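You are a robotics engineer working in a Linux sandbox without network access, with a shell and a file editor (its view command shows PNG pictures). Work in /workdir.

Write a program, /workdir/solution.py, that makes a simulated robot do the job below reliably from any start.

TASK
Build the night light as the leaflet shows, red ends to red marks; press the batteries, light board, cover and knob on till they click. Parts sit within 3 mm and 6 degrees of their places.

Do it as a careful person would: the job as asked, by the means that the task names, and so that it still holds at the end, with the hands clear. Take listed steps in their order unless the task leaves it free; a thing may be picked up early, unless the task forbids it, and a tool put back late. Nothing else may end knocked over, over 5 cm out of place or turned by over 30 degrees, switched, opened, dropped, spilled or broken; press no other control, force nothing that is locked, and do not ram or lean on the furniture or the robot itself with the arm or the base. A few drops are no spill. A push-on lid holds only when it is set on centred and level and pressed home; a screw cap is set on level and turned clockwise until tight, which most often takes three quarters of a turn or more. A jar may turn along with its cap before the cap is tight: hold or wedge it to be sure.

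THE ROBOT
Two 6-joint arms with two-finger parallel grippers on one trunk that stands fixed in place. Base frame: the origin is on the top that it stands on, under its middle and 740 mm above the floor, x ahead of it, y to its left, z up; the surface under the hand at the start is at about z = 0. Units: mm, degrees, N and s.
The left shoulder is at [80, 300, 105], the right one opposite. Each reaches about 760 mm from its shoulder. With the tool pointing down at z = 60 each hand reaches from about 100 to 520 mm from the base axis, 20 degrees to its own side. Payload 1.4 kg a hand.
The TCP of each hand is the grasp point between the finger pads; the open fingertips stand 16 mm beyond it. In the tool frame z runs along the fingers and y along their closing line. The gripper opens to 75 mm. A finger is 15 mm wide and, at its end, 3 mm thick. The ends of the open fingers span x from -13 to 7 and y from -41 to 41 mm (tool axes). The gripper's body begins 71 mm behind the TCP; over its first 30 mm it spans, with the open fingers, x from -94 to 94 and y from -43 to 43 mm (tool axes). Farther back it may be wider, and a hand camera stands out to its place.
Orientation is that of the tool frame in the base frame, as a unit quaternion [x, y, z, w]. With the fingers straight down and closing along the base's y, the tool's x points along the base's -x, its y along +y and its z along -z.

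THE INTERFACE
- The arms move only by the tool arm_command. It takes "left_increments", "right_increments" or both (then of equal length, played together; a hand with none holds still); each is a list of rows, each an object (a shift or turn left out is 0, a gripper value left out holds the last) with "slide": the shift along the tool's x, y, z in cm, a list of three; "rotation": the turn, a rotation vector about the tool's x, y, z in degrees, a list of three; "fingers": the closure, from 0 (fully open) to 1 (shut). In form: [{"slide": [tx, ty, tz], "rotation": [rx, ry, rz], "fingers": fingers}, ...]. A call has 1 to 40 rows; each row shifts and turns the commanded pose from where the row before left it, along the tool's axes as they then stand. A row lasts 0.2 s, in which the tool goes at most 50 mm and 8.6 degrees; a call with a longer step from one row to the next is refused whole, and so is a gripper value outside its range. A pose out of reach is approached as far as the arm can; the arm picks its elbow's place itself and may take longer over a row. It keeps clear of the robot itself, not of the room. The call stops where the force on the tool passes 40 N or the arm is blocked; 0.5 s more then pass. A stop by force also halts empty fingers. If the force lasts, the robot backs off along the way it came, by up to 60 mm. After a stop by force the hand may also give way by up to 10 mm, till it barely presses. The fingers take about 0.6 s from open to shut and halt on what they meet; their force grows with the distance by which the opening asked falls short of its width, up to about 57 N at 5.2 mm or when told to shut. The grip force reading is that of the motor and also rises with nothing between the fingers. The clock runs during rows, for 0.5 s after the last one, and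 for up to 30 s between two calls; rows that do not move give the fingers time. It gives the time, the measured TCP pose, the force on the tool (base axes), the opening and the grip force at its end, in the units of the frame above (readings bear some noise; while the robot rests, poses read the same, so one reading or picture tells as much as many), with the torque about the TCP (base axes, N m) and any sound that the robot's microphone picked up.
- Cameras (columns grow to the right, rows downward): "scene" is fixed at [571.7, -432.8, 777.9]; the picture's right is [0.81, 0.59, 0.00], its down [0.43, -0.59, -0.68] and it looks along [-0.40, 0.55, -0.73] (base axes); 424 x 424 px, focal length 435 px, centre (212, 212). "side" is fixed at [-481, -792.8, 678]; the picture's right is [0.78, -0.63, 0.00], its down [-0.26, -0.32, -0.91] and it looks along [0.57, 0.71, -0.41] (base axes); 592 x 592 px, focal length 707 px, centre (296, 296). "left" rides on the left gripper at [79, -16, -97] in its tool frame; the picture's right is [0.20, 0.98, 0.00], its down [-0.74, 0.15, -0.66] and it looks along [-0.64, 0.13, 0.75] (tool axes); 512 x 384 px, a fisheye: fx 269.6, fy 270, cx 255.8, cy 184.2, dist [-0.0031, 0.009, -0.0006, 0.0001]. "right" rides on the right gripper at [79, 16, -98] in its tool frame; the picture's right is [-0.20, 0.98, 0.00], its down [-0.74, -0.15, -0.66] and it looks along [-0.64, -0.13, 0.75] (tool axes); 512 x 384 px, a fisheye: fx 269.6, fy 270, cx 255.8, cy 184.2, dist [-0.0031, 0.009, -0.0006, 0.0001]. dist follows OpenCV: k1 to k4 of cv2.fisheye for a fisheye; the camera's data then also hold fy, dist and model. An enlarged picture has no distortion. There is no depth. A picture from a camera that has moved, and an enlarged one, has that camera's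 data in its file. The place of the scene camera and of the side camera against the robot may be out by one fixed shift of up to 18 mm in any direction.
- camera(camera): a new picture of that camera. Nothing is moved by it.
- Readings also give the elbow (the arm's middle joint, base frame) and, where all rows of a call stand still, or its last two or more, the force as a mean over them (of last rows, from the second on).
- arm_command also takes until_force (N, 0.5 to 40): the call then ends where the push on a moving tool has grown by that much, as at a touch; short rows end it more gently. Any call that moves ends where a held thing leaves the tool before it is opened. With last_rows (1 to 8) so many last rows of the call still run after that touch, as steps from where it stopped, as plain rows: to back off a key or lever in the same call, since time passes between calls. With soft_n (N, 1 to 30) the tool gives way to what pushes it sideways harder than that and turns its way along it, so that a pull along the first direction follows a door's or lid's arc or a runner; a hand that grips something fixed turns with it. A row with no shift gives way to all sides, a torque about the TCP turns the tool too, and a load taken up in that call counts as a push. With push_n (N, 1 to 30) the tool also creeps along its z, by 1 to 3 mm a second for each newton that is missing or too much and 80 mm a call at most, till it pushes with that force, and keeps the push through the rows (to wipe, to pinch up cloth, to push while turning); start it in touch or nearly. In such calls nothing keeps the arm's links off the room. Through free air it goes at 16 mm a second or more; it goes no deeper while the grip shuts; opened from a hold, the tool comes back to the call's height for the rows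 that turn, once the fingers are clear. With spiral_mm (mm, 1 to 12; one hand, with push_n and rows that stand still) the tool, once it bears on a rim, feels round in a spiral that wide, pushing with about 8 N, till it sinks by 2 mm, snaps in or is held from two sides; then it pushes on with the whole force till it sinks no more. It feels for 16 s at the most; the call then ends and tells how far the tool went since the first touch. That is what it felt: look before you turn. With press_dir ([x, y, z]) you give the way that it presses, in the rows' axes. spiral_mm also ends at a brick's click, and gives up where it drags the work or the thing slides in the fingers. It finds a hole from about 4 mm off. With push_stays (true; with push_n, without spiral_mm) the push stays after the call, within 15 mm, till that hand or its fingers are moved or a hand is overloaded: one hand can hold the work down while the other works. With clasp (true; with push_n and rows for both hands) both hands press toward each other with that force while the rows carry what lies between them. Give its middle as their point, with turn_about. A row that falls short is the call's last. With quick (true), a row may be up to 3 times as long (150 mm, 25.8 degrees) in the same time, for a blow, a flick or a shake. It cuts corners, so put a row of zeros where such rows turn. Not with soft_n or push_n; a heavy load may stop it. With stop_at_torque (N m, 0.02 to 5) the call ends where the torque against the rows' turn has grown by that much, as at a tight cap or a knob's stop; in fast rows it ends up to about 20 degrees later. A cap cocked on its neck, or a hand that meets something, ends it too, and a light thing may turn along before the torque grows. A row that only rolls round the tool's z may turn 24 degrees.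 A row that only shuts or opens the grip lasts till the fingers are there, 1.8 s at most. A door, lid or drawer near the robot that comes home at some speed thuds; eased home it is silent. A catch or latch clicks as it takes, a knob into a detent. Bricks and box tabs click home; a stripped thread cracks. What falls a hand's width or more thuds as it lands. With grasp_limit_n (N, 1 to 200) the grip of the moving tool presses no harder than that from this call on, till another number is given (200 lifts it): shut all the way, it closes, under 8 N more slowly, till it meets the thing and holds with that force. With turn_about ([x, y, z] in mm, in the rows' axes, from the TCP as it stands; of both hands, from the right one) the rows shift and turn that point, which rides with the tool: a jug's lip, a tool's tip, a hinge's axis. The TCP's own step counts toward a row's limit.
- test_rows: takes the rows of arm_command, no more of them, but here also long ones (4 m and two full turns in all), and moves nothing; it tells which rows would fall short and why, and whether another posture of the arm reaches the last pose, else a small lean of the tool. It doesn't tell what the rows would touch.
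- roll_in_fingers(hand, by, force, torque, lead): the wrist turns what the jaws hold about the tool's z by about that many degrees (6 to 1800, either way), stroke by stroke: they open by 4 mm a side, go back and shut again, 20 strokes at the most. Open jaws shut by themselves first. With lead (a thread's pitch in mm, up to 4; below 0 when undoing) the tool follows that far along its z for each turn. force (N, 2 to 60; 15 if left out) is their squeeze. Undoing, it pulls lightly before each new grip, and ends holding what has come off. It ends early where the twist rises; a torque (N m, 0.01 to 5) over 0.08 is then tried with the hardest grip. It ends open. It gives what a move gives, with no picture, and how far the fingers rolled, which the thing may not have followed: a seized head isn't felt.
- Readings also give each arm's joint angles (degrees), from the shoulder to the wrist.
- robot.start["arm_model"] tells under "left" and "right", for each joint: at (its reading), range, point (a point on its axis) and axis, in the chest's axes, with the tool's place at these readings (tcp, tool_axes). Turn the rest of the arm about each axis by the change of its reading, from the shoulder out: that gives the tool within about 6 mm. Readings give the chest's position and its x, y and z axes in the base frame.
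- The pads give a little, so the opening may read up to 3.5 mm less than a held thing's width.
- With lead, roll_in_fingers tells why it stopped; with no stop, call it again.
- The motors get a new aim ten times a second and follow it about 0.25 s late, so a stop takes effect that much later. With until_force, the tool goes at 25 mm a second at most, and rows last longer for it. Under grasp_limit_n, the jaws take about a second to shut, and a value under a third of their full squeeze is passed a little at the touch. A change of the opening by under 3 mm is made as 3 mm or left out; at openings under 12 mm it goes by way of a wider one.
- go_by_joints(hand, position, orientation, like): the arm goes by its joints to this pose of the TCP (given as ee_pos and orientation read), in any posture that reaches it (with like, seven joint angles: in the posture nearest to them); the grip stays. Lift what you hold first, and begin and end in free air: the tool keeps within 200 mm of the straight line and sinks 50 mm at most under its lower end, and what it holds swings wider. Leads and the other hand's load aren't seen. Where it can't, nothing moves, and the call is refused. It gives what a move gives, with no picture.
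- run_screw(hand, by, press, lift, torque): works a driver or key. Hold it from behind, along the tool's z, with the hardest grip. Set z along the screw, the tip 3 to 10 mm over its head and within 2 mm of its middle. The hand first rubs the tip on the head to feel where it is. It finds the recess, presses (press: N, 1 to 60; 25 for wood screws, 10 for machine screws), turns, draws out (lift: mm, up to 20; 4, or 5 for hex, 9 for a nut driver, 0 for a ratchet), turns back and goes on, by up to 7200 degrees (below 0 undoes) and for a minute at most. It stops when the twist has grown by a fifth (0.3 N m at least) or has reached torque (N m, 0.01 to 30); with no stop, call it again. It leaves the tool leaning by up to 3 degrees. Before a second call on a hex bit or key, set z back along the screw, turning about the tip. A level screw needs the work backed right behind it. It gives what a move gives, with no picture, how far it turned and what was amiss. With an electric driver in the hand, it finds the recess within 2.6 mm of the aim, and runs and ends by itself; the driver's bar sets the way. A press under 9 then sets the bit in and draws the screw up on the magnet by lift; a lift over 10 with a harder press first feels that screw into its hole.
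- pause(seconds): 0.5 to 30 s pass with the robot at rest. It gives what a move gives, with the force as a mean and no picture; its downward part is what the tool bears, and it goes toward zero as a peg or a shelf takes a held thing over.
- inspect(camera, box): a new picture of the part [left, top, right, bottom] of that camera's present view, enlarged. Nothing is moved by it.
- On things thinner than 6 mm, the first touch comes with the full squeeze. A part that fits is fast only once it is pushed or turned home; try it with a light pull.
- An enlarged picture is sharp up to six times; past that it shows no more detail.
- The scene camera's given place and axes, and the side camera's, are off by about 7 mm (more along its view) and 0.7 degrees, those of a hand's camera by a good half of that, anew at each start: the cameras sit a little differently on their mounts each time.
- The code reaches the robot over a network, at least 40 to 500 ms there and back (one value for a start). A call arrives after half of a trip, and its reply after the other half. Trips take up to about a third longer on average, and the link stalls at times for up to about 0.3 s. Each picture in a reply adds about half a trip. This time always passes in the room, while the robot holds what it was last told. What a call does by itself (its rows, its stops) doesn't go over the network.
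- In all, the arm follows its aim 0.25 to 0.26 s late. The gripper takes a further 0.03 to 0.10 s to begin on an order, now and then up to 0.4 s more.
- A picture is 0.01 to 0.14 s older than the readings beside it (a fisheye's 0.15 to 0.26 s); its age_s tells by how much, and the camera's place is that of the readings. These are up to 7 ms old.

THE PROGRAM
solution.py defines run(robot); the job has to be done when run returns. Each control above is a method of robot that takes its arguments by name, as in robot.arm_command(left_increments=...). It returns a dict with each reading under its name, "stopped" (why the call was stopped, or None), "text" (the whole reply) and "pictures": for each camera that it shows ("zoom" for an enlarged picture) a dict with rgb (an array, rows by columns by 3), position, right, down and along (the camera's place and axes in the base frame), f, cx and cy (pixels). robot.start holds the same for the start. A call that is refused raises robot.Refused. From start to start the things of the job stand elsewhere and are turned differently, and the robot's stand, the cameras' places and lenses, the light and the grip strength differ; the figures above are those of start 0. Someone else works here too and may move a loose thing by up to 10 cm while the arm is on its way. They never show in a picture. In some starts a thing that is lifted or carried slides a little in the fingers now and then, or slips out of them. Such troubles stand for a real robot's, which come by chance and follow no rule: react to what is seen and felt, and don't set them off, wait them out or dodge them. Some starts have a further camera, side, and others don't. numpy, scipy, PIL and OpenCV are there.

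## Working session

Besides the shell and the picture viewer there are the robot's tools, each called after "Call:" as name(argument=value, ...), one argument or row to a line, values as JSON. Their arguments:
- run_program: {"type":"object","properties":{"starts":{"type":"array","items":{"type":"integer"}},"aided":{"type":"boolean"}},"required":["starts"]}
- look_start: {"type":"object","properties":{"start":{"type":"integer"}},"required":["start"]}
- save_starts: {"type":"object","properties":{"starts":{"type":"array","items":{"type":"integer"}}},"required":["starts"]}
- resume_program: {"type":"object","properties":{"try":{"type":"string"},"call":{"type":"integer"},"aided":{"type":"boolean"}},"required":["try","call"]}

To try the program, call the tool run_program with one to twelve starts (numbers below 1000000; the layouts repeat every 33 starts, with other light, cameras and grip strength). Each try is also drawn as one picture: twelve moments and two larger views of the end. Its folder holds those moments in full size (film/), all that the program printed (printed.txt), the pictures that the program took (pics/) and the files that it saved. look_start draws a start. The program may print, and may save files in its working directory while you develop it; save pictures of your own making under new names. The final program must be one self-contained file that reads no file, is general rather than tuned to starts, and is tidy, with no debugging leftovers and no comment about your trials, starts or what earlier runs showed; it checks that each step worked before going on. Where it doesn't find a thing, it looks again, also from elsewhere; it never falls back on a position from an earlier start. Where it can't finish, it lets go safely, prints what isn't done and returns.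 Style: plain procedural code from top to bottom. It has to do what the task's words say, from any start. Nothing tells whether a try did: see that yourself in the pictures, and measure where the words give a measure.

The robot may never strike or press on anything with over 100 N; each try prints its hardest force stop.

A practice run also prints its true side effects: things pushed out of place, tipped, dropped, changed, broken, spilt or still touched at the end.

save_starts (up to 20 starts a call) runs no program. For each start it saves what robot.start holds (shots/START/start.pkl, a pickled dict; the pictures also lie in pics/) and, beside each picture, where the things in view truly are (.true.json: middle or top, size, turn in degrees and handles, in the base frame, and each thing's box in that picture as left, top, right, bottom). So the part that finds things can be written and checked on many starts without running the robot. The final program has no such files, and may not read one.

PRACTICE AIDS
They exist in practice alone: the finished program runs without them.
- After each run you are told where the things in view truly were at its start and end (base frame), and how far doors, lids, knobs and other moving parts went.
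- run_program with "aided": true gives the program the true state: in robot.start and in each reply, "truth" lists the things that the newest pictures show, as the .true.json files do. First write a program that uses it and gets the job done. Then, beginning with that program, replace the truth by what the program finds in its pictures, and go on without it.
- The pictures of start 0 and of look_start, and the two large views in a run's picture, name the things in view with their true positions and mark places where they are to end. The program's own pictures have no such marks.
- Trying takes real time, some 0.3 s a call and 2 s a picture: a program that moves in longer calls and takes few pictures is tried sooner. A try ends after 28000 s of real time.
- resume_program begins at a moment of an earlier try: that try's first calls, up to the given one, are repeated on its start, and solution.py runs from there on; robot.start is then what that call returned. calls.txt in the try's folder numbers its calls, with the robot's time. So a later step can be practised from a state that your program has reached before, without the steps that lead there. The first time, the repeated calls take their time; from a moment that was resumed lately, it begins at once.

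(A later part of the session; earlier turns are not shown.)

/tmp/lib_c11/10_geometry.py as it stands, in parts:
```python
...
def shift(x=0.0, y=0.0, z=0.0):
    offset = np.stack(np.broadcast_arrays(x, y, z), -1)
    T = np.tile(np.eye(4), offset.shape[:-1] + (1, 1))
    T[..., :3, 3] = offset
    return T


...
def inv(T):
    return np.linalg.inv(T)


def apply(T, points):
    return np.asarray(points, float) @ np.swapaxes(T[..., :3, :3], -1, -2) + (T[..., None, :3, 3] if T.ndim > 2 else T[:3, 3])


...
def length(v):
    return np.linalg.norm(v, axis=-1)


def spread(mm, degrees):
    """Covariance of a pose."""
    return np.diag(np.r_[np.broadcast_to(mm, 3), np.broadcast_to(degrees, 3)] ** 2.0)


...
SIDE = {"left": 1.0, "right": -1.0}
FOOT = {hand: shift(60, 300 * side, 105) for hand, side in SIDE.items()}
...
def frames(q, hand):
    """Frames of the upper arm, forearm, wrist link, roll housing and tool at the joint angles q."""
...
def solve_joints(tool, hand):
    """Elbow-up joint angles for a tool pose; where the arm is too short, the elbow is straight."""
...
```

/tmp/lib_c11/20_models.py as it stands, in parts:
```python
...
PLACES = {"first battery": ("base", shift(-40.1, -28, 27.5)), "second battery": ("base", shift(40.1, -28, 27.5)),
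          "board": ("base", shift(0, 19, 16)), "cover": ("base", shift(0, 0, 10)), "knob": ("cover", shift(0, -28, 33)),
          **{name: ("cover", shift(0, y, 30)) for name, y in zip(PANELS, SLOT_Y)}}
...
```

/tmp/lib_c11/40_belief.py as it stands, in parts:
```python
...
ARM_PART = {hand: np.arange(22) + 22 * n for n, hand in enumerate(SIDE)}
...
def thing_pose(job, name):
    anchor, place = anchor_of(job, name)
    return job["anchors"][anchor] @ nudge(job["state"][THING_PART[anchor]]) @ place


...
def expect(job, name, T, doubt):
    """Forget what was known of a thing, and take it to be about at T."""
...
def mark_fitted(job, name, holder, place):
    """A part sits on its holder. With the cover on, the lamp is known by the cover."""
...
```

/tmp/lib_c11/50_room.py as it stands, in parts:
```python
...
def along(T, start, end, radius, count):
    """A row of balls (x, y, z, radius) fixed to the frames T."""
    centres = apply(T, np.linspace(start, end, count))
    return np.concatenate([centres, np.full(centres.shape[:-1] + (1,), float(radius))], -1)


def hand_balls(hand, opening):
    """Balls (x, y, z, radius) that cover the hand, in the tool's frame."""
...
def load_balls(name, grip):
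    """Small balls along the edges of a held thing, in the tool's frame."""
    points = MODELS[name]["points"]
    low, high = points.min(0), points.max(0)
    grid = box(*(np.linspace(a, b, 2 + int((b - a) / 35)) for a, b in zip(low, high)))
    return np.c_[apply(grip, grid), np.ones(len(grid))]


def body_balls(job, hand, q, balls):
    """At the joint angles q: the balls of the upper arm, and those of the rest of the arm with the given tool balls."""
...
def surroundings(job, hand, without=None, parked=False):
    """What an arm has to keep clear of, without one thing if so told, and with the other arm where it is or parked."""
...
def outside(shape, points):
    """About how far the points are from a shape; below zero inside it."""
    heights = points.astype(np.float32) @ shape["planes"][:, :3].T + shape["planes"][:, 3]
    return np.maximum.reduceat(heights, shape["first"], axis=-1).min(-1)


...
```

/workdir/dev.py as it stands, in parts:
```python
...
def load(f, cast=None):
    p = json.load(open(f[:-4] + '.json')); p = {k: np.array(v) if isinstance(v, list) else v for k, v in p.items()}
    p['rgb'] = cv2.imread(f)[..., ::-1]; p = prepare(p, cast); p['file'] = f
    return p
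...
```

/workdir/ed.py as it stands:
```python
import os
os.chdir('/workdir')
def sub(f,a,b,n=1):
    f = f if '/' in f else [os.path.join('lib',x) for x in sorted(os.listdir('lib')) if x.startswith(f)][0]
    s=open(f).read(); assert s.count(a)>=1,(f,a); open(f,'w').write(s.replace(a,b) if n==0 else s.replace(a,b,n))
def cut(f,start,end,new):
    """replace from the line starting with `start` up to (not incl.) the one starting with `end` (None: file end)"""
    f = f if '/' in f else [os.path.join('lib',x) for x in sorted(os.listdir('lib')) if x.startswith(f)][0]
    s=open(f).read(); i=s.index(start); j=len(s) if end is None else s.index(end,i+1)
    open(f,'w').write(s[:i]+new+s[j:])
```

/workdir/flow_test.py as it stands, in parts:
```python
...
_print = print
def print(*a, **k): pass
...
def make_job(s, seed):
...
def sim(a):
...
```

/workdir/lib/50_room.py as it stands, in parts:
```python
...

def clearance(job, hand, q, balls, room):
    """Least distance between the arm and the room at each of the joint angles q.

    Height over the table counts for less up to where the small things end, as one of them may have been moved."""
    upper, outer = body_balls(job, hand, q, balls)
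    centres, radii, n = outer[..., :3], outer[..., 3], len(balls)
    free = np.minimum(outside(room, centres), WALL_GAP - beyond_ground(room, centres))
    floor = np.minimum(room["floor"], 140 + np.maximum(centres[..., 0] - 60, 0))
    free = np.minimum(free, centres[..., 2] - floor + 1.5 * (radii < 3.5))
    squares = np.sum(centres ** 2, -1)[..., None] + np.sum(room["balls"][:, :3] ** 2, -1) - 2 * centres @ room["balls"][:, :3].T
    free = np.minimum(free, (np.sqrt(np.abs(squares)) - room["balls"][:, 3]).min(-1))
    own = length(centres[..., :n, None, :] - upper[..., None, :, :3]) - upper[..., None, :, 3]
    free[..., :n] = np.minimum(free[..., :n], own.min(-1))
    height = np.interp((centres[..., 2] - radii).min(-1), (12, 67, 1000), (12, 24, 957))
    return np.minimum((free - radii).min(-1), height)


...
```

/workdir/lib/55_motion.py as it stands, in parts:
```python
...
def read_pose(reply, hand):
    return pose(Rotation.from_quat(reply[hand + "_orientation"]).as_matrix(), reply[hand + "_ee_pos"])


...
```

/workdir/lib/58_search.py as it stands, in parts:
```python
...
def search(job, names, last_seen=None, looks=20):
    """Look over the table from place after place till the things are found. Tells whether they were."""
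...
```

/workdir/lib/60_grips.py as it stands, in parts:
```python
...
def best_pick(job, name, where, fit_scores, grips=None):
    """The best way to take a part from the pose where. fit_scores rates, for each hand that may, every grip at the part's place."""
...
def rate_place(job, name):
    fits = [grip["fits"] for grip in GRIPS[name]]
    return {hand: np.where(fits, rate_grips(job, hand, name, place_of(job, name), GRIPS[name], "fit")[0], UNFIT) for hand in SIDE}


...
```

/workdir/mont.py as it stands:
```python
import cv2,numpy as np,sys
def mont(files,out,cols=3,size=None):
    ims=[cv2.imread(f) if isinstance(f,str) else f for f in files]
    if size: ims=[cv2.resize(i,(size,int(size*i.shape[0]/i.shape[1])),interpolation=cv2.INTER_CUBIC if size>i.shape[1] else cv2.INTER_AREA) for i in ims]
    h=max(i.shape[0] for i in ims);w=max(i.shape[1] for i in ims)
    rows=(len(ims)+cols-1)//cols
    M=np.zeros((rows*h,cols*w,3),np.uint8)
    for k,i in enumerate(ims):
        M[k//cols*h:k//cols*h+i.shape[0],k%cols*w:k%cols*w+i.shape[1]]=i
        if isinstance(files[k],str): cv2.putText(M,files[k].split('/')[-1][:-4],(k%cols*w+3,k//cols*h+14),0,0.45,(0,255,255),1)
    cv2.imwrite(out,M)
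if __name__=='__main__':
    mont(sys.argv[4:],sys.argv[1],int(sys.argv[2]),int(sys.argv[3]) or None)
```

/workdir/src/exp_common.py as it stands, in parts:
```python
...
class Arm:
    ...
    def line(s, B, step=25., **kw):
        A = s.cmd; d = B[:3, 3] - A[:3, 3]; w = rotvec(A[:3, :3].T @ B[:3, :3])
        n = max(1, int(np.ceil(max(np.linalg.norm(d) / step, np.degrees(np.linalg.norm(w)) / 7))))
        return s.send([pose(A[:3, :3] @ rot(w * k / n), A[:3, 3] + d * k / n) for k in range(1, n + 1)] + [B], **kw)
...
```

Call:
run_program(
  starts=[0],
  aided=true,
)

```text
start 0: the program ran to its end; ended at 340 s after 910 calls; force stops 0; side effects: none; picture: runs/044_start0/film.png
truly, at the start (base frame, mm): lamp base middle [151.0, 56.0, 27.0], turned -4.0 degrees; wave panel middle [187.0, -81.0, 31.0], turned -106.0 degrees; hill panel middle [231.0, -93.0, 43.0], turned -106.0 degrees; mountain panel middle [275.0, -106.0, 56.0], turned -106.0 degrees; sun panel middle [318.0, -118.0, 70.0], turned -106.0 degrees; battery middle [368.0, 323.0, 7.0], turned -68.0 degrees; battery middle [228.0, 531.0, 7.0], turned -123.0 degrees; light board middle [171.0, 288.0, 8.0], turned 144.0 degrees; slotted cover middle [390.0, 78.0, 22.0], turned -78.0 degrees; dimmer knob middle [297.0, 187.0, 9.0], turned -89.0 degrees; battery rest middle [260.0, 430.0, 7.0], turned 0.0 degrees; panel rack middle [253.0, -99.0, 10.0], turned -106.0 degrees; leaflet middle [591.0, 16.0, 133.0], turned -87.0 degrees
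truly, at the end (base frame, mm): lamp base middle [151.0, 56.0, 27.0], turned -4.0 degrees; wave panel middle [187.0, -81.0, 31.0], turned -106.0 degrees; hill panel middle [231.0, -93.0, 43.0], turned -106.0 degrees; mountain panel middle [275.0, -106.0, 56.0], turned -106.0 degrees; sun panel middle [318.0, -118.0, 70.0], turned -106.0 degrees; battery middle [368.0, 323.0, 7.0], turned -68.0 degrees; battery middle [228.0, 531.0, 7.0], turned -123.0 degrees; light board middle [171.0, 288.0, 8.0], turned 144.0 degrees; slotted cover middle [390.0, 78.0, 22.0], turned -78.0 degrees; dimmer knob middle [297.0, 187.0, 9.0], turned -89.0 degrees; battery rest middle [260.0, 430.0, 7.0], turned 0.0 degrees; panel rack middle [253.0, -99.0, 10.0], turned -106.0 degrees
248.33821439743042
calls 910 cpu 39
```

```bash
cd /workdir && cat > t.py <<'E'
from lib import *
import re, collections
np.set_printoptions(precision=1, suppress=True, linewidth=200)
D = pickle.load(open('runs/044_start0/body.pkl','rb'))
why = collections.Counter(); S = []
for hand, op, P, txt in D:
    m = re.search(r'\(row (\d+): ([^;]*);', txt)
    why[m[2] if m else txt[:30], hand, (int(m[1]) > 12) if m else 0] += 1
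    if m and "robot's body" in m[2] and int(m[1]) > 12: S.append((hand, op, P[int(m[1]) - 2], P[int(m[1]) - 1]))
    elif not m: S.append((hand, op, P[-1], None))
print(why, len(S))
pickle.dump(S, open('v/S.pkl','wb'))
im = np.full((900, 1500, 3), 255, np.uint8)
for hand, op, good, bad in S:
    if op > 10: continue
    p = apply(good, (0,0,16))
    c = (0,160,0) if bad is None else (0,0,255) if hand=='left' else (255,0,0)
    if p[2] < 30: cv2.circle(im, (int(p[0]*3), int((p[1]-140)*2.7)), 3, c, -1)
    if 230 < p[1] < 370 : cv2.circle(im, (550+int((p[0]-40)*3), int(400-p[2]*2.4)), 3, c, -1)
    if 180 < p[1] < 230 or p[1] > 370 : cv2.circle(im, (1000+int((p[0]-40)*3), int(400-p[2]*2.4)), 3, c, -1)
    if p[0] < 100: cv2.circle(im, (550+int((p[1]-140)*3), int(850-p[2]*2.4)), 3, c, -1)
cv2.rectangle(im, (60, int(58*2.7)), (300, int(262*2.7)), (0,0,0), 1)
for x0 in (550,1000):
    cv2.rectangle(im, (x0, 400), (x0+180, int(400-12*2.4)), (0,0,0), 1)
    for x in range(100,161,10): cv2.line(im,(x0+(x-40)*3,50),(x0+(x-40)*3,450),(200,200,200),1)
cv2.rectangle(im, (550+58*3, 850), (550+262*3, int(850-12*2.4)), (0,0,0), 1)
cv2.imwrite('v/a.png', im)
E
rm -f v/*.png; python3 t.py
```

```text
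Counter({("the arm would meet the robot's body", 'left', True): 271, ('every row is in reach', 'left', 0): 229, ("the arm would meet the robot's body", 'right', True): 228, ('every row is in reach', 'right', 0): 157, ('the arm would meet the other arm', 'right', True): 15}) 885
```

View /workdir/v/a.png

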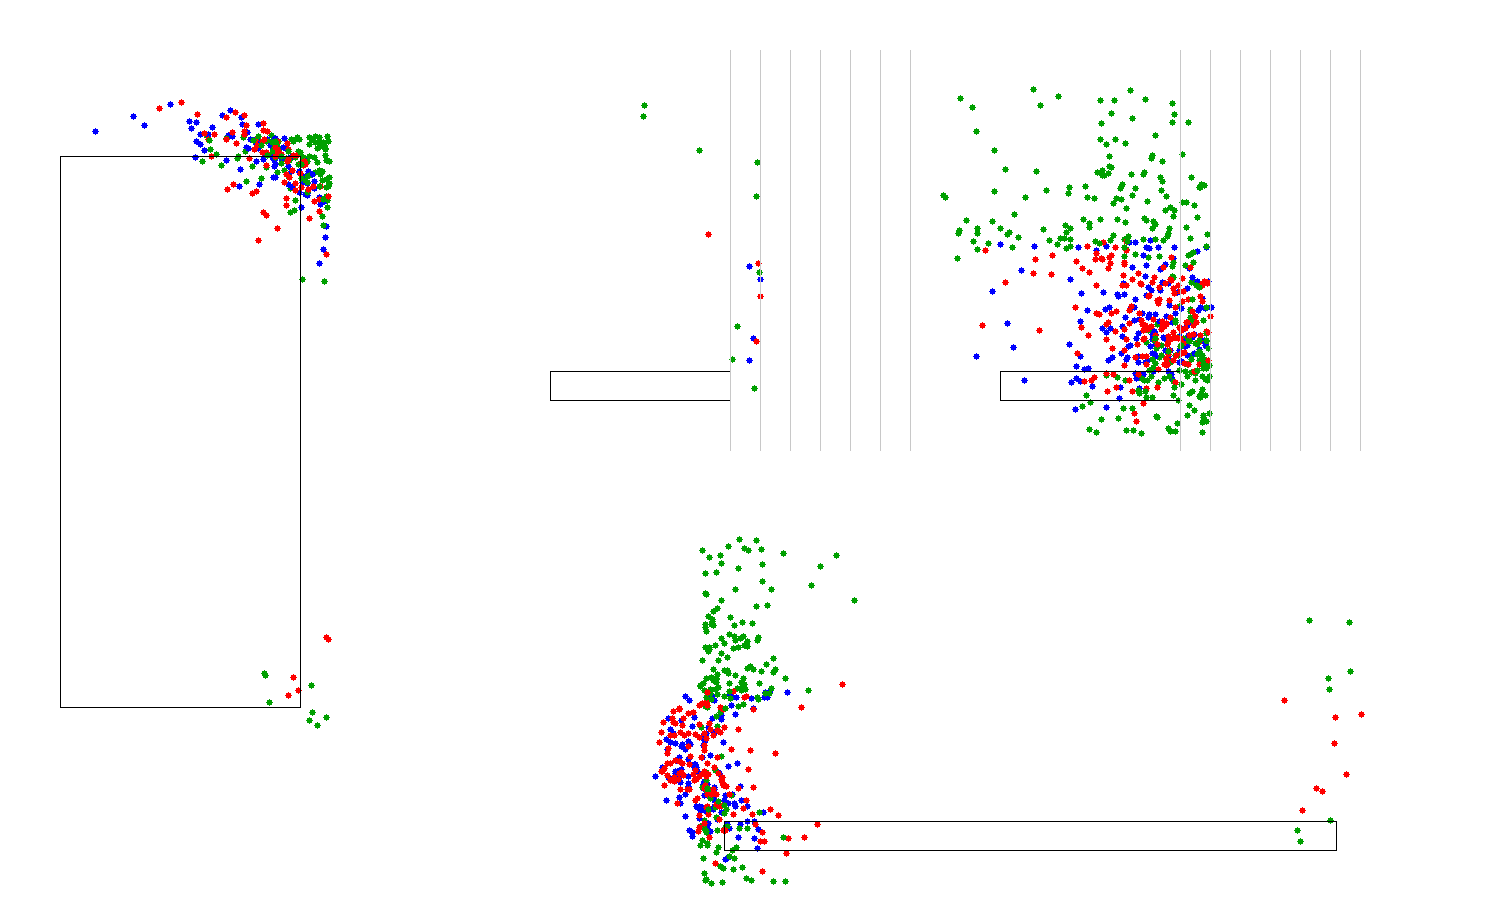

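```bash
cd /workdir && cat > t.py <<'E'
from lib import *
import re, collections, glob
from scipy.optimize import least_squares
np.set_printoptions(precision=1, suppress=True, linewidth=200)
S = pickle.load(open('v/S.pkl','rb'))
def seg_dist(P, c):
    # distance of points to the capsule axis (x0, y0..y1, z0)
    y = np.clip(P[...,1], c[1], 600-c[1])
    return np.sqrt((P[...,0]-c[0])**2 + (P[...,1]-y)**2 + (P[...,2]-c[2])**2)
for op in (6, 40):
    B = [(h, o, g, b) for h,o,g,b in S if b is not None and o == op]
    T = np.array([(g+b)/2 for h,o,g,b in B])
    balls = hand_balls('left', op)[:48]
    C = apply(T, balls[:, :3])
    def f(c): return (seg_dist(C, c) - balls[:,3]).min(1) - c[3]
    r = least_squares(f, [63,218,36,42], loss='soft_l1')
    print(op, len(B), r.x, np.percentile(f(r.x), [0,5,25,50,75,95,100]))
    # nearest point direction in tool frame
    res = f(r.x)
    tip = apply(T, [(0,0,16)])[:,0]
    c = r.x
    axis = np.c_[0*tip[:,0]+c[0], np.clip(tip[:,1], c[1], 600-c[1]), 0*tip[:,0]+c[2]]
    loc = np.einsum('nij,nj->ni', inv(T)[:, :3], np.c_[axis, np.ones(len(T))])
    o = np.argsort(res)
    for k in np.r_[o[:6], o[-14:]]: print('  ', B[k][0], '%.1f' % res[k], loc[k], tip[k])
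E
python3 t.py
```

```text
6 350 [ 61.4 228.   43.1  41.1] [-19.8  -8.6  -1.7   0.1   1.4   2.8   4.7]
   left -19.8 [13.  16.4 32.1] [ 70.6 208.   57.7]
   right -17.5 [ 6.  -8.7 39.2] [ 65.3 212.4  62.9]
   left -15.9 [14.5 19.8 34.2] [ 68.4 206.7  63.9]
   left -15.1 [30.7 17.8 -3.9] [ 76.5 209.1  10.5]
   left -14.3 [-15.1  33.5  12.2] [ 63.9 191.5  38.4]
   left -14.3 [28.7 11.5 27.9] [ 83.2 204.1  50.1]
   left 3.1 [45.2 28.7  0.8] [100.2 200.   14.8]
   left 3.1 [18.2 51.3  3. ] [ 94.8 193.9  14. ]
   left 3.2 [33.2 32.7 36.9] [102.8 200.5  54.8]
   left 3.3 [39.1 31.1 29.7] [104.2 201.   32.1]
   right 3.4 [-37.9  19.3  42.2] [105.6 205.5  37.4]
   right 3.4 [-31.2  28.6  42.4] [ 94.3 192.5  30.9]
   right 3.4 [-20.4 -42.9  34.1] [ 41.5 182.8  31.1]
   left 3.4 [50.4 14.4  1.8] [103.6 215.4  11.5]
   right 3.5 [-4.7 28.9 53.9] [108.8 242.9  49.9]
   left 3.8 [28.3 34.1 41.3] [107.8 207.4  48.9]
   right 3.8 [-24.  -16.5  54.3] [ 87.5 188.3  51.1]
   right 3.9 [12.3 44.5 37.4] [107.7 220.6  62.9]
   right 3.9 [-28.   32.5  42.7] [102.8 204.9  25.6]
   right 4.7 [-37.3  17.   45.3] [ 99.9 198.4  29.8]
40 149 [ 63.9 225.2  42.8  37.6] [-17.3  -8.3  -1.4   0.1   1.5   3.9  11.9]
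   right -17.3 [ 5.3 13.5 35. ] [ 73.1 207.9  56.7]
   left -15.8 [ 2.7 36.3 32.6] [ 55.6 189.4  58.6]
   left -14.7 [11.1 12.4 36.9] [ 76.9 209.1  59.8]
   left -13.4 [-5.6 34.8 36.4] [ 80.1 192.3  60.7]
   left -13.2 [-11.8  28.3  38.1] [ 58.4 195.5  65.6]
   left -10.7 [ 1.3 42.6 33.6] [ 36.4 192.8  60.9]
   left 3.4 [-7.  13.2 56.5] [ 63.2 209.8  83.2]
   left 3.4 [47.9 21.4 -3.3] [ 98.  205.2   3.2]
   right 3.4 [-11.2  19.1  56.2] [ 96.5 194.7  53.9]
   right 3.6 [17.  60.8 27.7] [125.3 238.9  62.1]
   right 3.7 [-22.7   1.5  47.2] [ 81.8 192.8  54.2]
   left 3.8 [ 50.3 -20.5  11.3] [115.6 380.1  26.2]
   right 4.0 [-32.7  -4.1  41.4] [ 79.7 191.2  24.7]
   right 4.1 [-34.5   4.4  39.6] [ 75.3 186.2  32.1]
   left 4.4 [45.5 24.6 29.8] [110.4 205.   25.6]
   left 4.6 [40.6 38.5 32.9] [114.5 200.   27.7]
   right 4.8 [-16.3  27.   60.2] [118.1 243.9  46.7]
   right 5.5 [-21.6  37.6  52.1] [117.4 209.7  52. ]
   left 7.4 [41.  11.4 41.8] [107.2 204.7  56.7]
   left 11.9 [26.3 -7.5 58.5] [ 52.1 205.7  88. ]
```

```bash
cd /workdir && cat > t.py <<'E'
from lib import *
import glob, re, collections
np.set_printoptions(precision=1, suppress=True, linewidth=200)
zero = {'state': np.zeros(200)}
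feet = np.vstack([along(FOOT[h], (0, 0, -75), (0, 0, 0), 58, 3) for h in SIDE] + [along(FOOT[h], (3, -82, -69), (3, 82, -69), 38, 6) for h in SIDE])
pole = np.vstack([along(np.eye(4), (0, 0, 20), (0, 0, 60), 58, 2), along(np.eye(4), (-15, 0, 80), (-165, 0, 600), 36, 14)])
for f in sorted(glob.glob('runs/0[2-4]*_start*/log.pkl')):
    try: d = pickle.load(open(f,'rb'))
    except Exception: continue
    if not isinstance(d, dict) or 'log' not in d or 'jobs' not in d: continue
    last = None; k = 0
    for i,(n,kw,r,t) in enumerate(d['log']):
        if n != 'arm_command' or not isinstance(r, dict): continue
        m = re.search(r'(left|right) hand out of reach[^(]*\(row (\d+): ([^;]*); ([^)]*)', r.get('text',''))
        if not m or 'body' not in m[3]: continue
        hand = m[1]; T = read_pose(r, hand); op = r[hand+'_opening']
        if last is not None and length(last - T[:3,3]) < 3: continue
        last = T[:3,3]; k += 1
        if k > 6: continue
        key = min(d['jobs'], key=lambda key: abs(key[0]-i-3)); job = pickle.loads(d['jobs'][key])
        line = []
        for J in (zero, job):
            up, o = body_balls(J, hand, solve_joints(T, hand), hand_balls(hand, op))
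            out = []
            for nm,b in (('feet',feet),('pole',pole),('upper',up)):
                oo = o[:59] if nm=='upper' else o
                D = length(oo[:, None, :3] - b[:, :3]) - oo[:, 3:] - b[:, 3]
                a, c = np.unravel_index(D.argmin(), D.shape)
                if D.min() < 50: out.append('%s %.0f (%d,%d)' % (nm, D.min(), a, c))
            line.append(out)
        print(f[5:-8], i, hand, 'op %.0f' % op, T[:3,3], 'row', m[2], m[4], '\n      READ', line[0], 'TRUE', line[1])
E
python3 t.py 2>&1 | tail -60
```

```text
023_start0 100 left op 13 [101.   39.1  36.4] row 3 short by 5.0 mm and 1.0 degrees 
      READ ['pole 27 (56,1)'] TRUE ['pole 22 (56,1)']
023_start0 119 left op 13 [104.3  34.   36. ] row 1 short by 6.0 mm and 1.0 degrees 
      READ ['pole 25 (56,1)'] TRUE ['pole 20 (56,1)']
023_start27 100 right op 28 [131.7 181.8  67.2] row 31 short by 9.0 mm and 1.0 degrees 
      READ ['feet 23 (1,6)'] TRUE ['feet 36 (1,6)']
032_start66 81 left op 13 [103.1  37.2  37.2] row 3 short by 7.0 mm and 1.0 degrees 
      READ ['pole 17 (43,1)'] TRUE ['pole 16 (43,1)']
032_start66 208 right op 13 [ 228.7 -322.9  148.2] row 4 short by 5.0 mm and 0.0 degrees 
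      READ ['feet -14 (56,5)', 'upper -12 (56,0)'] TRUE ['feet -12 (56,5)', 'upper -11 (56,0)']
032_start70 157 right op 13 [ 218.8 -319.9  151.9] row 3 short by 5.0 mm and 0.0 degrees 
      READ ['feet -12 (56,5)', 'upper -8 (56,1)'] TRUE ['feet -12 (56,5)', 'upper -8 (56,1)']
038_start75 227 left op 21 [ 208.8 -188.4   68.2] row 3 short by 5.0 mm and 1.0 degrees 
      READ ['feet 25 (43,17)'] TRUE ['feet 28 (43,17)']
041_start86 44 right op 28 [120.3 170.4  69.7] row 28 short by 3.0 mm and 1.0 degrees 
      READ ['feet 21 (5,6)'] TRUE ['feet 21 (5,6)']
041_start93 118 right op 28 [132.3 181.1  67.2] row 24 short by 8.0 mm and 1.0 degrees 
      READ ['feet 24 (1,6)'] TRUE ['feet 30 (1,6)']
043_start107 84 left op 28 [125.6 236.   64. ] row 34 short by 5.0 mm and 1.0 degrees 
      READ ['feet 11 (0,6)', 'upper 13 (56,1)'] TRUE ['feet 13 (4,7)', 'upper 12 (22,0)']
043_start107 85 left op 28 [126.8 231.   64. ] row 10 short by 9.0 mm and 2.0 degrees 
      READ ['feet 11 (0,6)', 'upper 11 (56,1)'] TRUE ['feet 14 (0,6)', 'upper 12 (56,1)']
043_start107 87 left op 28 [126.1 216.9  62. ] row 14 short by 6.0 mm and 1.0 degrees 
      READ ['feet 8 (2,6)', 'upper 13 (56,2)'] TRUE ['feet 12 (0,6)', 'upper 10 (56,2)']
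043_start107 100 left op 28 [128.5 226.   60.3] row 24 short by 8.0 mm and 3.0 degrees 
      READ ['feet 10 (0,6)', 'upper 17 (56,2)'] TRUE ['feet 13 (0,6)', 'upper 15 (56,2)']
043_start107 102 left op 28 [127.5 213.1  59.2] row 13 short by 7.0 mm and 2.0 degrees 
      READ ['feet 9 (4,6)', 'upper 15 (56,2)'] TRUE ['feet 11 (2,6)', 'upper 13 (56,2)']
043_start107 115 left op 28 [127.9 220.2  62.2] row 23 short by 8.0 mm and 2.0 degrees 
      READ ['feet 10 (0,6)', 'upper 13 (56,2)'] TRUE ['feet 13 (0,6)', 'upper 12 (56,2)']
```

```bash
cd /workdir && cat flow_test.py; cat lib.py; cat lib/40_belief.py
```

```text
"""Runs fit_part with a kinematic stand-in for the robot. flow_test.py MODE SEED starts..   MODE = all | flat | lean"""
exec(open('/workdir/lib.py').read())
from multiprocessing import Pool
OUT = []
def SAY(job, *a, only=True):
    if a[0] == '=====': OUT.append('%s:%s%s%s' % (a[1][:3], a[2][0], a[3][6:], '' if a[4] else '~'))
    if a[0] == '===== handover': OUT.append('H%s%s%s' % (a[2][0], a[3][6:], '' if a[4] else '~'))
    if a[0] == '===== touch': OUT.append('T' + a[2][0])
    if a[0] == 'SETBACK': OUT.append('[%s]' % a[1])
    if a[0] == 'try' and a[1] in PANELS: OUT.append('' if a[2] == 'cover' and a[4] == 5 else '(%s%d)' % (a[2], a[4]))
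_print = print
def print(*a, **k): pass
WIDTH = [0]
def send(job, hand, joints, opening=None, **options):
    arm = job['arms'][hand]; arm['aim'] = np.array(joints[-1]); arm['q'] = arm['aim'] - 0.17 * np.clip((arm['aim'] - arm['q']) / 0.25, -1, 1)
    if opening is not None: arm['opening'] = opening or WIDTH[0]
    return True
real_grasp = grasp
def grasp(job, name, pick): WIDTH[0] = pick['grip']['width']; real_grasp(job, name, pick)
def observe(job, hand, name): job['doubt'][:] = 0; return {'miss': np.zeros(6)}
def observe_held(*a): pass
def press(job, hand, point): job['clicked'] = True
class Fake: Refused = ZeroDivisionError
def make_job(s, seed):
    rng = np.random.default_rng(seed * 100 + s); st = pickle.load(open(f'shots/{s}/start.pkl', 'rb')); L = layout(s)
    job = {'robot': Fake, 'clicked': False, 'pressed': False, 'last seen': {}, 'random': rng, 'anchors': {}, 'fitted': dict(RACKED), 'goals': dict(PLACES), 'state': np.zeros(44 + 6 * len(MODELS)), 'doubt': np.zeros((44 + 6 * len(MODELS),) * 2), 'arms': {}}
    for h in SIDE:
        p = st['pictures'].get(h) or pickle.load(open('shots/0/start.pkl', 'rb'))['pictures'][h]; lens = prepare(p)
        m = inv(read_pose(st if h in st['pictures'] else pickle.load(open('shots/0/start.pkl', 'rb')), h)) @ lens['camera']
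        job['arms'][h] = {'q': PARKED[h] * 1.0, 'aim': PARKED[h] * 1.0, 'holds': None, 'tried': [], 'opening': 75, 'droop': np.zeros(6), 'force': np.zeros(3), 'lens': lens, 'mount': m}
        if seed: job['state'][ARM_PART[h][:6]] = rng.normal(0, 1, 6) * [1.5, 1.5, 1.5, 2.5, 2.5, 2.5]
    for n, T in L.items():
        if n not in PANELS: job['anchors'][n] = T
    for n in ['leaflet', *MARKS]:
        if n not in L: job['anchors'][n] = shift(1200, 0, 0)
    job['known ground'] = np.vstack([[T[:2, 3] for h in SIDE for T in (FOOT[h], FOOT[h] @ shift(-70, -30 * SIDE[h]))], [st[h + '_ee_pos'][:2] for h in SIDE], [T[:2, 3] for n, T in L.items()]])
    return job
def sim(a):
    mode, seed, s = a
    job = make_job(s, seed); OUT.clear(); t = time.time(); rng = job['random']
    names = list(PLACES)
    if mode != 'all':
        k = 5 + rng.integers(4)
        for n in names[:k]:
            mark_fitted(job, n, *PLACES[n])
        name = names[k]; names = [name]; R = thing_pose(job, 'rack')
        for _ in range(200):
            if mode == 'flat': T = R @ shift(rng.normal(0, 50), RACKED[name][1][1, 3] + rng.normal(0, 60), 2) @ turn(Z, rng.normal(0, 25)) @ turn(X, rng.choice([-90, 90]))
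            else: T = R @ shift(rng.normal(0, 30), RACKED[name][1][1, 3] + rng.normal(0, 30), rng.choice([2, 8])) @ turn(Z, rng.normal(0, 15)) @ turn(X, rng.uniform(-65, 65))
            forget(job, name); room = surroundings(job, 'left'); P = apply(T, np.vstack([load_balls(name, np.eye(4))[:, :3]]))
            free = np.maximum.reduceat(P @ room['planes'][:, :3].T + room['planes'][:, 3], room['first'], axis=1).min()
            if mode == 'flat' and free < 0 and rng.random() < 0.2:
                T = shift(z=19) @ T; free = np.maximum.reduceat((P + (0, 0, 19.2)) @ room['planes'][:, :3].T + room['planes'][:, 3], room['first'], axis=1).min()
            if free > 0: break
        expect(job, name, T, spread(0, 0)); OUT.append('d=%d z=%d tilt=%d' % (min(length(T[:2, 3] - FOOT[h][:2, 3]) for h in SIDE), T[2, 3], np.degrees(np.arcsin(abs(T[2, 1])))))
    try:
        for name in names: fit_part(job, name)
    except Trouble as e: OUT.append('**' + str(e))
    _print('%2d' % s, ' '.join(o for o in OUT if o)[:260], '%.0fs' % (time.time() - t), flush=True)
if __name__ == '__main__':
    with Pool(2) as p: p.map(sim, [(sys.argv[1], int(sys.argv[2]), s) for s in ([int(a) for a in sys.argv[3:]] or range(33))], 1)
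import json, glob, pickle, os, sys, time
for _f in sorted(glob.glob('/workdir/lib/*.py')): exec(compile(open(_f).read(), _f, 'exec'))
from mont import mont
np.set_printoptions(precision=2, suppress=True, linewidth=220)
TRUE = {'lamp base': 'base', 'slotted cover': 'cover', 'panel rack': 'rack', 'light board': 'board', 'battery': 'first battery', 'battery2': 'second battery', 'dimmer knob': 'knob', 'battery rest': 'rest', 'leaflet': 'leaflet', **{p + ' panel': p for p in PANELS}}
def true_pose(t):
    return shift(*t['centre'][:2], t['foot_top_z'][0] + (7.1 if t['name'] == 'battery' else 0)) @ turn(Z, t['yaw'])
def layout(s):
    th = {}
    for f in sorted(glob.glob(f'/workdir/shots/{s % 33}/pics/*.true.json')):
        for t in json.load(open(f))['things']:
            k = t['name']
            if k == 'battery' and 'battery' in th and np.hypot(*(np.array(th['battery']['centre']) - t['centre'])[:2]) > 10: k = 'battery2'
            th[k] = t
    return {TRUE[k]: true_pose(t) for k, t in th.items()}
def SAY(job, *a, only=True): print(*a) if only else None
def TRACE(*a): pass
def KEEP(*a): pass
def load_job(run, tag):
    L = pickle.load(open(f'/workdir/runs/{run}/log.pkl', 'rb'))
    key = [k for k in L['jobs'] if tag == k[0] or tag == k[1]][0]
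    job = {'goals': dict(PLACES), **pickle.loads(L['jobs'][key])}
    for arm in job['arms'].values(): arm.setdefault('tried', [])
    return job, L
_LOGS = {}
def load_trace(run, n):
    """the trace n of a run with its picture"""
    if run not in _LOGS: _LOGS[run] = pickle.load(open(f'/workdir/runs/{run}/log.pkl', 'rb'))
    L = _LOGS[run]
    t = [t for t in L['traces'] if t['n'] == n][0]
    k = sum(e[0] == 'inspect' for e in L['log'][:t['call'] + 1])
    f = sorted(glob.glob(f'/workdir/runs/{run}/pics/*_zoom.png'), key=lambda f: int(os.path.basename(f).split('_')[0]))[k - 1]
    hand = L['log'][t['call']][1]['camera']
    p = dict(L['log'][t['call']][2]['pictures']['zoom'], rgb=cv2.imread(f)[..., ::-1])
    pic = prepare(p, t['tone'])
    pic['hand'] = model_of(hand_solids(t['opening'][hand])), inv(t['mount'][hand])
    others = [pic['hand'] if k == 'hand' else (MODELS[k], P) for k, P in t['others']]
    return t, pic, others, hand
def overlay(pic, model, poses, others):
    im = cv2.cvtColor(np.ascontiguousarray(pic['rgb']), cv2.COLOR_RGB2BGR)
    for T, c in poses:
        s = outline_samples(pic, model, T, others, 6.0)
        for u, v in project(pic, apply(T, s['P'])): cv2.circle(im, (int(round(u * 8)), int(round(v * 8))), 6, c, -1, cv2.LINE_AA, 3)
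    return im
# ---------------------------------------------------------------- what is known: one Kalman filter for arms and things

ARM_PART = {hand: np.arange(22) + 22 * n for n, hand in enumerate(SIDE)}
THING_PART = {name: np.arange(6) + 44 + 6 * n for n, name in enumerate(MODELS)}


def arm_errors(job, hand):
    return job["state"][ARM_PART[hand]]


def tool_pose(job, hand):
    return true_frames(arm_errors(job, hand), job["arms"][hand]["q"], hand)[-1]


def camera_pose(job, hand):
    return tool_pose(job, hand) @ job["arms"][hand]["mount"]


def held_pose(job, hand):
    return tool_pose(job, hand) @ job["arms"][hand]["grip"]


def anchor_of(job, name):
    """The thing with a pose of its own that this one is or sits on, and its place there."""
    return job["fitted"].get(name, (name, np.eye(4)))


def thing_pose(job, name):
    anchor, place = anchor_of(job, name)
    return job["anchors"][anchor] @ nudge(job["state"][THING_PART[anchor]]) @ place


def thing_poses(job):
    """Poses of all the things that are known and in no hand."""
    carried = [name for name, (holder, _) in job["fitted"].items() if holder in job["anchors"]]
    return {name: thing_pose(job, name) for name in (*job["anchors"], *carried)}


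def expect(job, name, T, doubt):
    """Forget what was known of a thing, and take it to be about at T."""
    part = THING_PART[name]
    job["fitted"].pop(name, None)
    job["anchors"][name], job["state"][part] = T, 0
    job["doubt"][part], job["doubt"][:, part] = 0, 0
    job["doubt"][np.ix_(part, part)] = doubt


def forget(job, name):
    job["anchors"].pop(name, None)
    job["fitted"].pop(name, None)


def lose(job, name):
    """A thing is not where it was expected; it is to be sought from there."""
    job["last seen"][name] = thing_pose(job, name)[:3, 3]
    forget(job, name)


def whole(job, name):
    """The shape of a thing with all that sits on it."""
    parts = [(name, np.eye(4))] + [(part, place) for part, (holder, place) in job["fitted"].items() if holder == name]
    return model_of([(apply(place, points), colour) for part, place in parts for points, colour in SOLIDS[part]])


def place_of(job, name):
    holder, place = job["goals"][name]
    return thing_pose(job, holder) @ place


def at_place(job, name):
    return anchor_of(job, name)[0] == anchor_of(job, job["goals"][name][0])[0]


def lies_at_place(job, name):
    """Whether a loose part is seen about where it belongs."""
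    miss = gap(place_of(job, name), thing_pose(job, name))
    return length(miss[:3]) < 9 and (name == "knob" or length(miss[4:]) < 15)


def mark_fitted(job, name, holder, place):
    """A part sits on its holder. With the cover on, the lamp is known by the cover."""
    forget(job, name)
    job["fitted"][name] = holder, place
    loosen(job, holder, 0.5, 0.4)
    if name == "cover":
        T, down = thing_pose(job, "cover"), inv(place)
        inner = {part: ("cover", down @ spot) for part, (under, spot) in job["fitted"].items() if under == "base"}
        del job["anchors"]["base"]
        job["fitted"].update(inner, base=("cover", down))
        expect(job, "cover", T, spread((4, 4, 0.5), (0.3, 0.3, 2)))


def loosen(job, name, mm, degrees):
    """Allow for a thing having slid on the table."""
    anchor = anchor_of(job, name)[0]
    part, axes = THING_PART[anchor], np.kron(np.eye(2), thing_pose(job, anchor)[:3, :3])
    job["doubt"][np.ix_(part, part)] += axes.T @ spread((mm, mm, 0), (0, 0, 0 if name == "knob" else degrees)) @ axes


def holds_out(job, hand):
    """Whether both hands are at work on a part that this one holds."""
    return job["arms"][hand]["holds"] in job["anchors"]


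def predict(job, hand, name, state, q=None):
    """A thing's pose in the frame of a hand's camera, and how that depends on the state."""
    (anchor, place), arm = anchor_of(job, name), job["arms"][hand]
    part = np.r_[ARM_PART[hand], THING_PART[anchor]]
    states = state[part] + 0.01 * np.eye(29, 28, -1)
    cameras = true_frames(states[:, :22], np.tile(arm["q"] if q is None else q, (29, 1)), hand)[-1] @ arm["mount"]
    T = inv(cameras) @ job["anchors"][anchor] @ nudge(states[:, 22:]) @ place
    slopes = np.zeros((6, len(state)))
    slopes[:, part] = gap(T[0], T[1:]).T / 0.01
    return T[0], slopes


def play_of(job, name):
    """Covariance of a part's pose against the thing that it sits on."""
    if name not in job["fitted"]:
        return spread(0, 0)
    return spread((1, 0.5, 0.5), (2, 0.5, 0.7)) if name in PANELS else spread(0.6, 1)


def renew_left_over(job, hand):
    """The unexplained part of an arm's error holds only near where it was last seen."""
    arm, part = job["arms"][hand], ARM_PART[hand][LEFT_OVER]
    keep = 0.8 * np.exp(-length((arm["q"] - arm["looked from"]) * JOINT_TRAVEL) / 200)
    arm["looked from"] = arm["q"]
    job["state"][part] *= keep
    job["doubt"][part] *= keep
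    job["doubt"][:, part] *= keep
    job["doubt"][part, part] += (1 - keep ** 2) * ARM_SPREAD[LEFT_OVER] ** 2


def believe(job, hand, name, fit, limit=80):
    """Take in a thing's fitted pose, unless it is too unlike what was expected."""
    state, doubt = job["state"], job["doubt"]
    size, eye = np.ptp(MODELS[name]["points"], axis=0).max(), inv(fit["pose"])[:3, 3]
    depth = np.r_[eye, 0, 0, 0] * (0.3 + length(eye) / 500) / size
    noise = fit["noise"] + np.outer(depth, depth) + spread(0.15 + length(eye) / 2000, 0.05 + (10 + length(eye) / 10) / size)
    noise += play_of(job, name)
    for _ in range(3):
        T, slopes = predict(job, hand, name, state)
        surprise = gap(T, fit["pose"]) + fit["step"] + slopes @ (state - job["state"])
        weight = inv(slopes @ doubt @ slopes.T + noise)
        oddness = surprise @ weight @ surprise
        if oddness > 16:
            weight = inv(slopes @ doubt @ slopes.T + noise * oddness / 16)
        gain = doubt @ slopes.T @ weight
        state = job["state"] + gain @ surprise
    fit["oddness"] = oddness
    if oddness > limit:
        return False
    doubt = doubt - gain @ slopes @ doubt
    job["state"], job["doubt"] = state, (doubt + doubt.T) / 2
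    return True
```

```bash
cd /workdir && cat > t.py <<'E'
from lib import *
import re, collections
np.set_printoptions(precision=1, suppress=True, linewidth=200)
S = []
for run in ('022_start0', '044_start0'):
  for hand, op, P, txt in pickle.load(open(f'runs/{run}/body.pkl','rb')):
    m = re.search(r'\(row (\d+): ([^;]*);', txt)
    if m and "robot's body" in m[2] and int(m[1]) > 13: S.append((hand, op, P[int(m[1]) - 2], True))
    elif not m: S.append((hand, op, P[-1], False))
job = {'state': np.zeros(200)}
def from_feet(p):
    return length(np.stack([p[..., 0] - 61, np.maximum(np.abs(np.abs(p[..., 1]) - 300) - 72, 0), p[..., 2] - 43], -1)) - 44
parts = {'low': along(np.eye(4), (0, 0, 20), (0, 0, 60), 58, 2), 'pole': along(np.eye(4), (-15, 0, 80), (-165, 0, 600), 36, 14), 'column': np.vstack([along(FOOT[h], (0, 0, -75), (0, 0, 0), 58, 3) for h in SIDE])}
rows = collections.defaultdict(list)
for hand, op, T, bad in S:
    up, o = body_balls(job, hand, solve_joints(T, hand), hand_balls(hand, op))
    r = {k: (length(o[:, None, :3] - b[:, :3]) - o[:, 3:] - b[:, 3]).min(1) for k, b in parts.items()}
    r['capsule'] = from_feet(o[:, :3]) - o[:, 3]
    r['upper'] = (length(o[:59, None, :3] - up[:, :3]) - o[:59, 3:] - up[:, 3]).min(1)
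    k = min(r, key=lambda k: r[k].min()); i = r[k].argmin()
    kind = 'tip' if i < 24 else 'root' if i < 48 else 'body' if i < 56 else 'cam' if i < 59 else 'arm'
    if bad or r[k].min() < 0: rows[k, kind, bad].append(r[k].min())
for k in sorted(rows, key=str): print(k, len(rows[k]), np.percentile(rows[k], [0, 10, 50, 90, 100]).round())
E
python3 t.py
```

```text
('capsule', 'body', True) 2 [-12. -12. -10.  -9.  -8.]
('capsule', 'cam', False) 6 [-24. -23. -10.  -5.  -5.]
('capsule', 'cam', True) 33 [-36. -26. -11.  -6.  -2.]
('capsule', 'root', False) 4 [-2. -2. -2. -0. -0.]
('capsule', 'root', True) 52 [-17. -10.  -4.  -1.   2.]
('capsule', 'tip', False) 91 [-22. -15.  -6.  -1.  -0.]
('capsule', 'tip', True) 532 [-22.  -7.  -1.   1.   5.]
('column', 'cam', False) 2 [-15. -14. -11.  -9.  -8.]
('column', 'cam', True) 30 [-21. -17. -12.  -7.  -4.]
('column', 'root', True) 6 [-19. -17.   0.   4.   6.]
('column', 'tip', False) 3 [-11. -11. -10. -10. -10.]
('column', 'tip', True) 4 [-12. -12.  -8.  -2.  -1.]
('low', 'body', False) 14 [-27. -21.  -5.  -2.  -0.]
('low', 'body', True) 11 [-28. -26. -19. -14. -10.]
('low', 'cam', False) 57 [-36. -23.  -9.  -2.  -0.]
('low', 'cam', True) 42 [-32. -26. -19. -10.  -5.]
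('low', 'root', False) 50 [-22. -16.  -9.  -1.  -0.]
('low', 'root', True) 76 [-24. -20. -14.  -7.  -3.]
('low', 'tip', False) 23 [-19. -13.  -8.  -2.  -0.]
('low', 'tip', True) 47 [-25. -20. -11.  -5.   1.]
('pole', 'arm', False) 7 [-17. -16.  -6.  -3.  -2.]
('pole', 'arm', True) 15 [-26. -21. -10.   4.  13.]
('pole', 'body', False) 3 [-23. -21. -11.  -4.  -2.]
('pole', 'body', True) 11 [-20. -15.  -8.  -6.   1.]
('pole', 'cam', False) 13 [-21. -20.  -7.  -2.  -0.]
('pole', 'cam', True) 9 [-18. -15. -10.  -8.  -6.]
('pole', 'root', False) 5 [-8. -8. -6. -0. -0.]
('pole', 'root', True) 23 [-23. -14.  -6.   2.   9.]
('upper', 'body', False) 2 [-9. -8. -6. -3. -2.]
('upper', 'body', True) 44 [-17. -14.  -7.  -3.  -1.]
('upper', 'cam', False) 15 [-10.  -8.  -3.  -1.  -1.]
('upper', 'cam', True) 212 [-24. -19. -11.  -5.  -0.]
('upper', 'root', False) 2 [-4. -3. -3. -3. -2.]
('upper', 'root', True) 69 [-10.  -8.  -3.   2.   6.]
('upper', 'tip', True) 2 [-7. -6. -3. -1. -0.]
```

```bash
cd /workdir && rm -rf /tmp/lib_c12 && cp -r lib /tmp/lib_c12 && python3 - <<'E'
from ed import *
sub('50', ''' for h in SIDE] + [along(FOOT[h], (3, -82, -69), (3, 82, -69), 38, 6) for h in SIDE]
''', ''' for h in SIDE]
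''')
sub('50', '''def clearance(job, hand, q, balls, room):''', '''def from_feet(points):
    """How far points, as the robot reads them, are from the space round its feet that it keeps its hands out of."""
    x, y, z = np.moveaxis(points, -1, 0)
    return np.sqrt((x - 61) ** 2 + np.maximum(np.abs(np.abs(y) - 300) - 72, 0) ** 2 + (z - 43) ** 2) - 45


def clearance(job, hand, q, balls, room):''')
sub('50', '''    free[..., :n] = np.minimum(free[..., :n], own.min(-1))
''', '''    own = np.minimum(own.min(-1), from_feet(apply(frames(q, hand)[-1], balls[:, :3])))
    free[..., :n] = np.minimum(free[..., :n], own)
''')
E
cat > moved_test.py <<'E'
"""How well parts can be taken after someone has moved them. moved_test.py SEED"""
src = open('/workdir/flow_test.py').read().split('def sim(a)')[0]; exec(src)
def displaced(job, name, rng):
    T = thing_pose(job, name); room = surroundings(job, 'left', name)
    for _ in range(100):
        a, d = rng.uniform(0, 6.283), rng.uniform(40, 100)
        U = shift(d * np.cos(a), d * np.sin(a)) @ T
        P = apply(U, load_balls(name, np.eye(4))[:, :3]); P = np.vstack([P, (P[:, None] + P[None]).reshape(-1, 3) / 2])
        if outside(room, P).min() > 2 and length(P[:, :2]).min() > 53 and P[:, 0].min() > -20: return U
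def one(s):
    job = make_job(s, SEED); rng = job['random']; out = []
    for h in SIDE: job['state'][ARM_PART[h][6:9]] = rng.normal(0, 1, 3) * [7, 5, 5]
    for name in list(PLACES)[:5]:
        T = thing_pose(job, name); fit = rate_place(job, name)
        base = best_pick(job, name, T, fit)['score']
        for _ in range(6):
            U = displaced(job, name, rng)
            if U is None: continue
            expect(job, name, U, spread(0, 0))
            out.append((s, name, base, best_pick(job, name, U, fit)['score'], U, pickle.dumps({k: v for k, v in job.items() if k != 'robot'})))
            expect(job, name, T, spread(0, 0))
        mark_fitted(job, name, *PLACES[name])
    return [o if o[3] < -100 else o[:5] for o in out]
if __name__ == '__main__':
    SEED = int(sys.argv[1])
    with Pool(2) as p: R = sum(p.map(one, range(33), 1), [])
    pickle.dump(R, open('v/moved%d.pkl' % SEED, 'wb'))
    for name in list(PLACES)[:5]:
        S = np.array([r[3] for r in R if r[1] == name]); B = np.array([r[2] for r in R if r[1] == name])
        _print(name, len(S), 'moved: poor %.3f brush %.3f unfit %.3f' % ((S < -100).mean(), (S < -220).mean(), (S < -1000).mean()), ' unmoved: %.3f %.3f %.3f' % ((B < -100).mean(), (B < -220).mean(), (B < -1000).mean()))
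    for r in R:
        if r[3] < -220: _print(r[0], r[1], '%.0f' % r[3], r[4][:2, 3].round(), 'from foot %.0f' % min(length((F - r[4])[:2, 3]) for F in FOOT.values()))
E
time python3 moved_test.py 1 2>&1 | tail -70
```

```text
first battery 192 moved: poor 0.047 brush 0.036 unfit 0.031  unmoved: 0.000 0.000 0.000
second battery 198 moved: poor 0.000 brush 0.000 unfit 0.000  unmoved: 0.000 0.000 0.000
board 198 moved: poor 0.061 brush 0.061 unfit 0.061  unmoved: 0.030 0.030 0.030
cover 198 moved: poor 0.000 brush 0.000 unfit 0.000  unmoved: 0.000 0.000 0.000
knob 198 moved: poor 0.005 brush 0.005 unfit 0.005  unmoved: 0.000 0.000 0.000
0 board -1941 [150. 329.] from foot 95
7 board -1940 [525. 531.] from foot 519
15 first battery -1932 [780. 276.] from foot 720
15 first battery -232 [731. 393.] from foot 678
15 first battery -1932 [766. 295.] from foot 706
15 first battery -1932 [750. 301.] from foot 690
15 first battery -1932 [796. 331.] from foot 737
15 first battery -1932 [814. 345.] from foot 755
15 board -1940 [626. 184.] from foot 578
15 board -1940 [638. 323.] from foot 579
15 board -1940 [683. 168.] from foot 637
15 board -1940 [707. 168.] from foot 660
15 board -1940 [687. 265.] from foot 628
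19 board -1940 [ 78. 131.] from foot 170
19 board -1940 [ 80. 123.] from foot 179
19 board -1940 [ 78. 131.] from foot 170
19 knob -1927 [118. 270.] from foot 65
26 first battery -1927 [134. 283.] from foot 76
28 board -1941 [475. 597.] from foot 511
28 board -1941 [514. 564.] from foot 525
real	3m11.168s
user	5m43.121s
sys	0m30.536s
```

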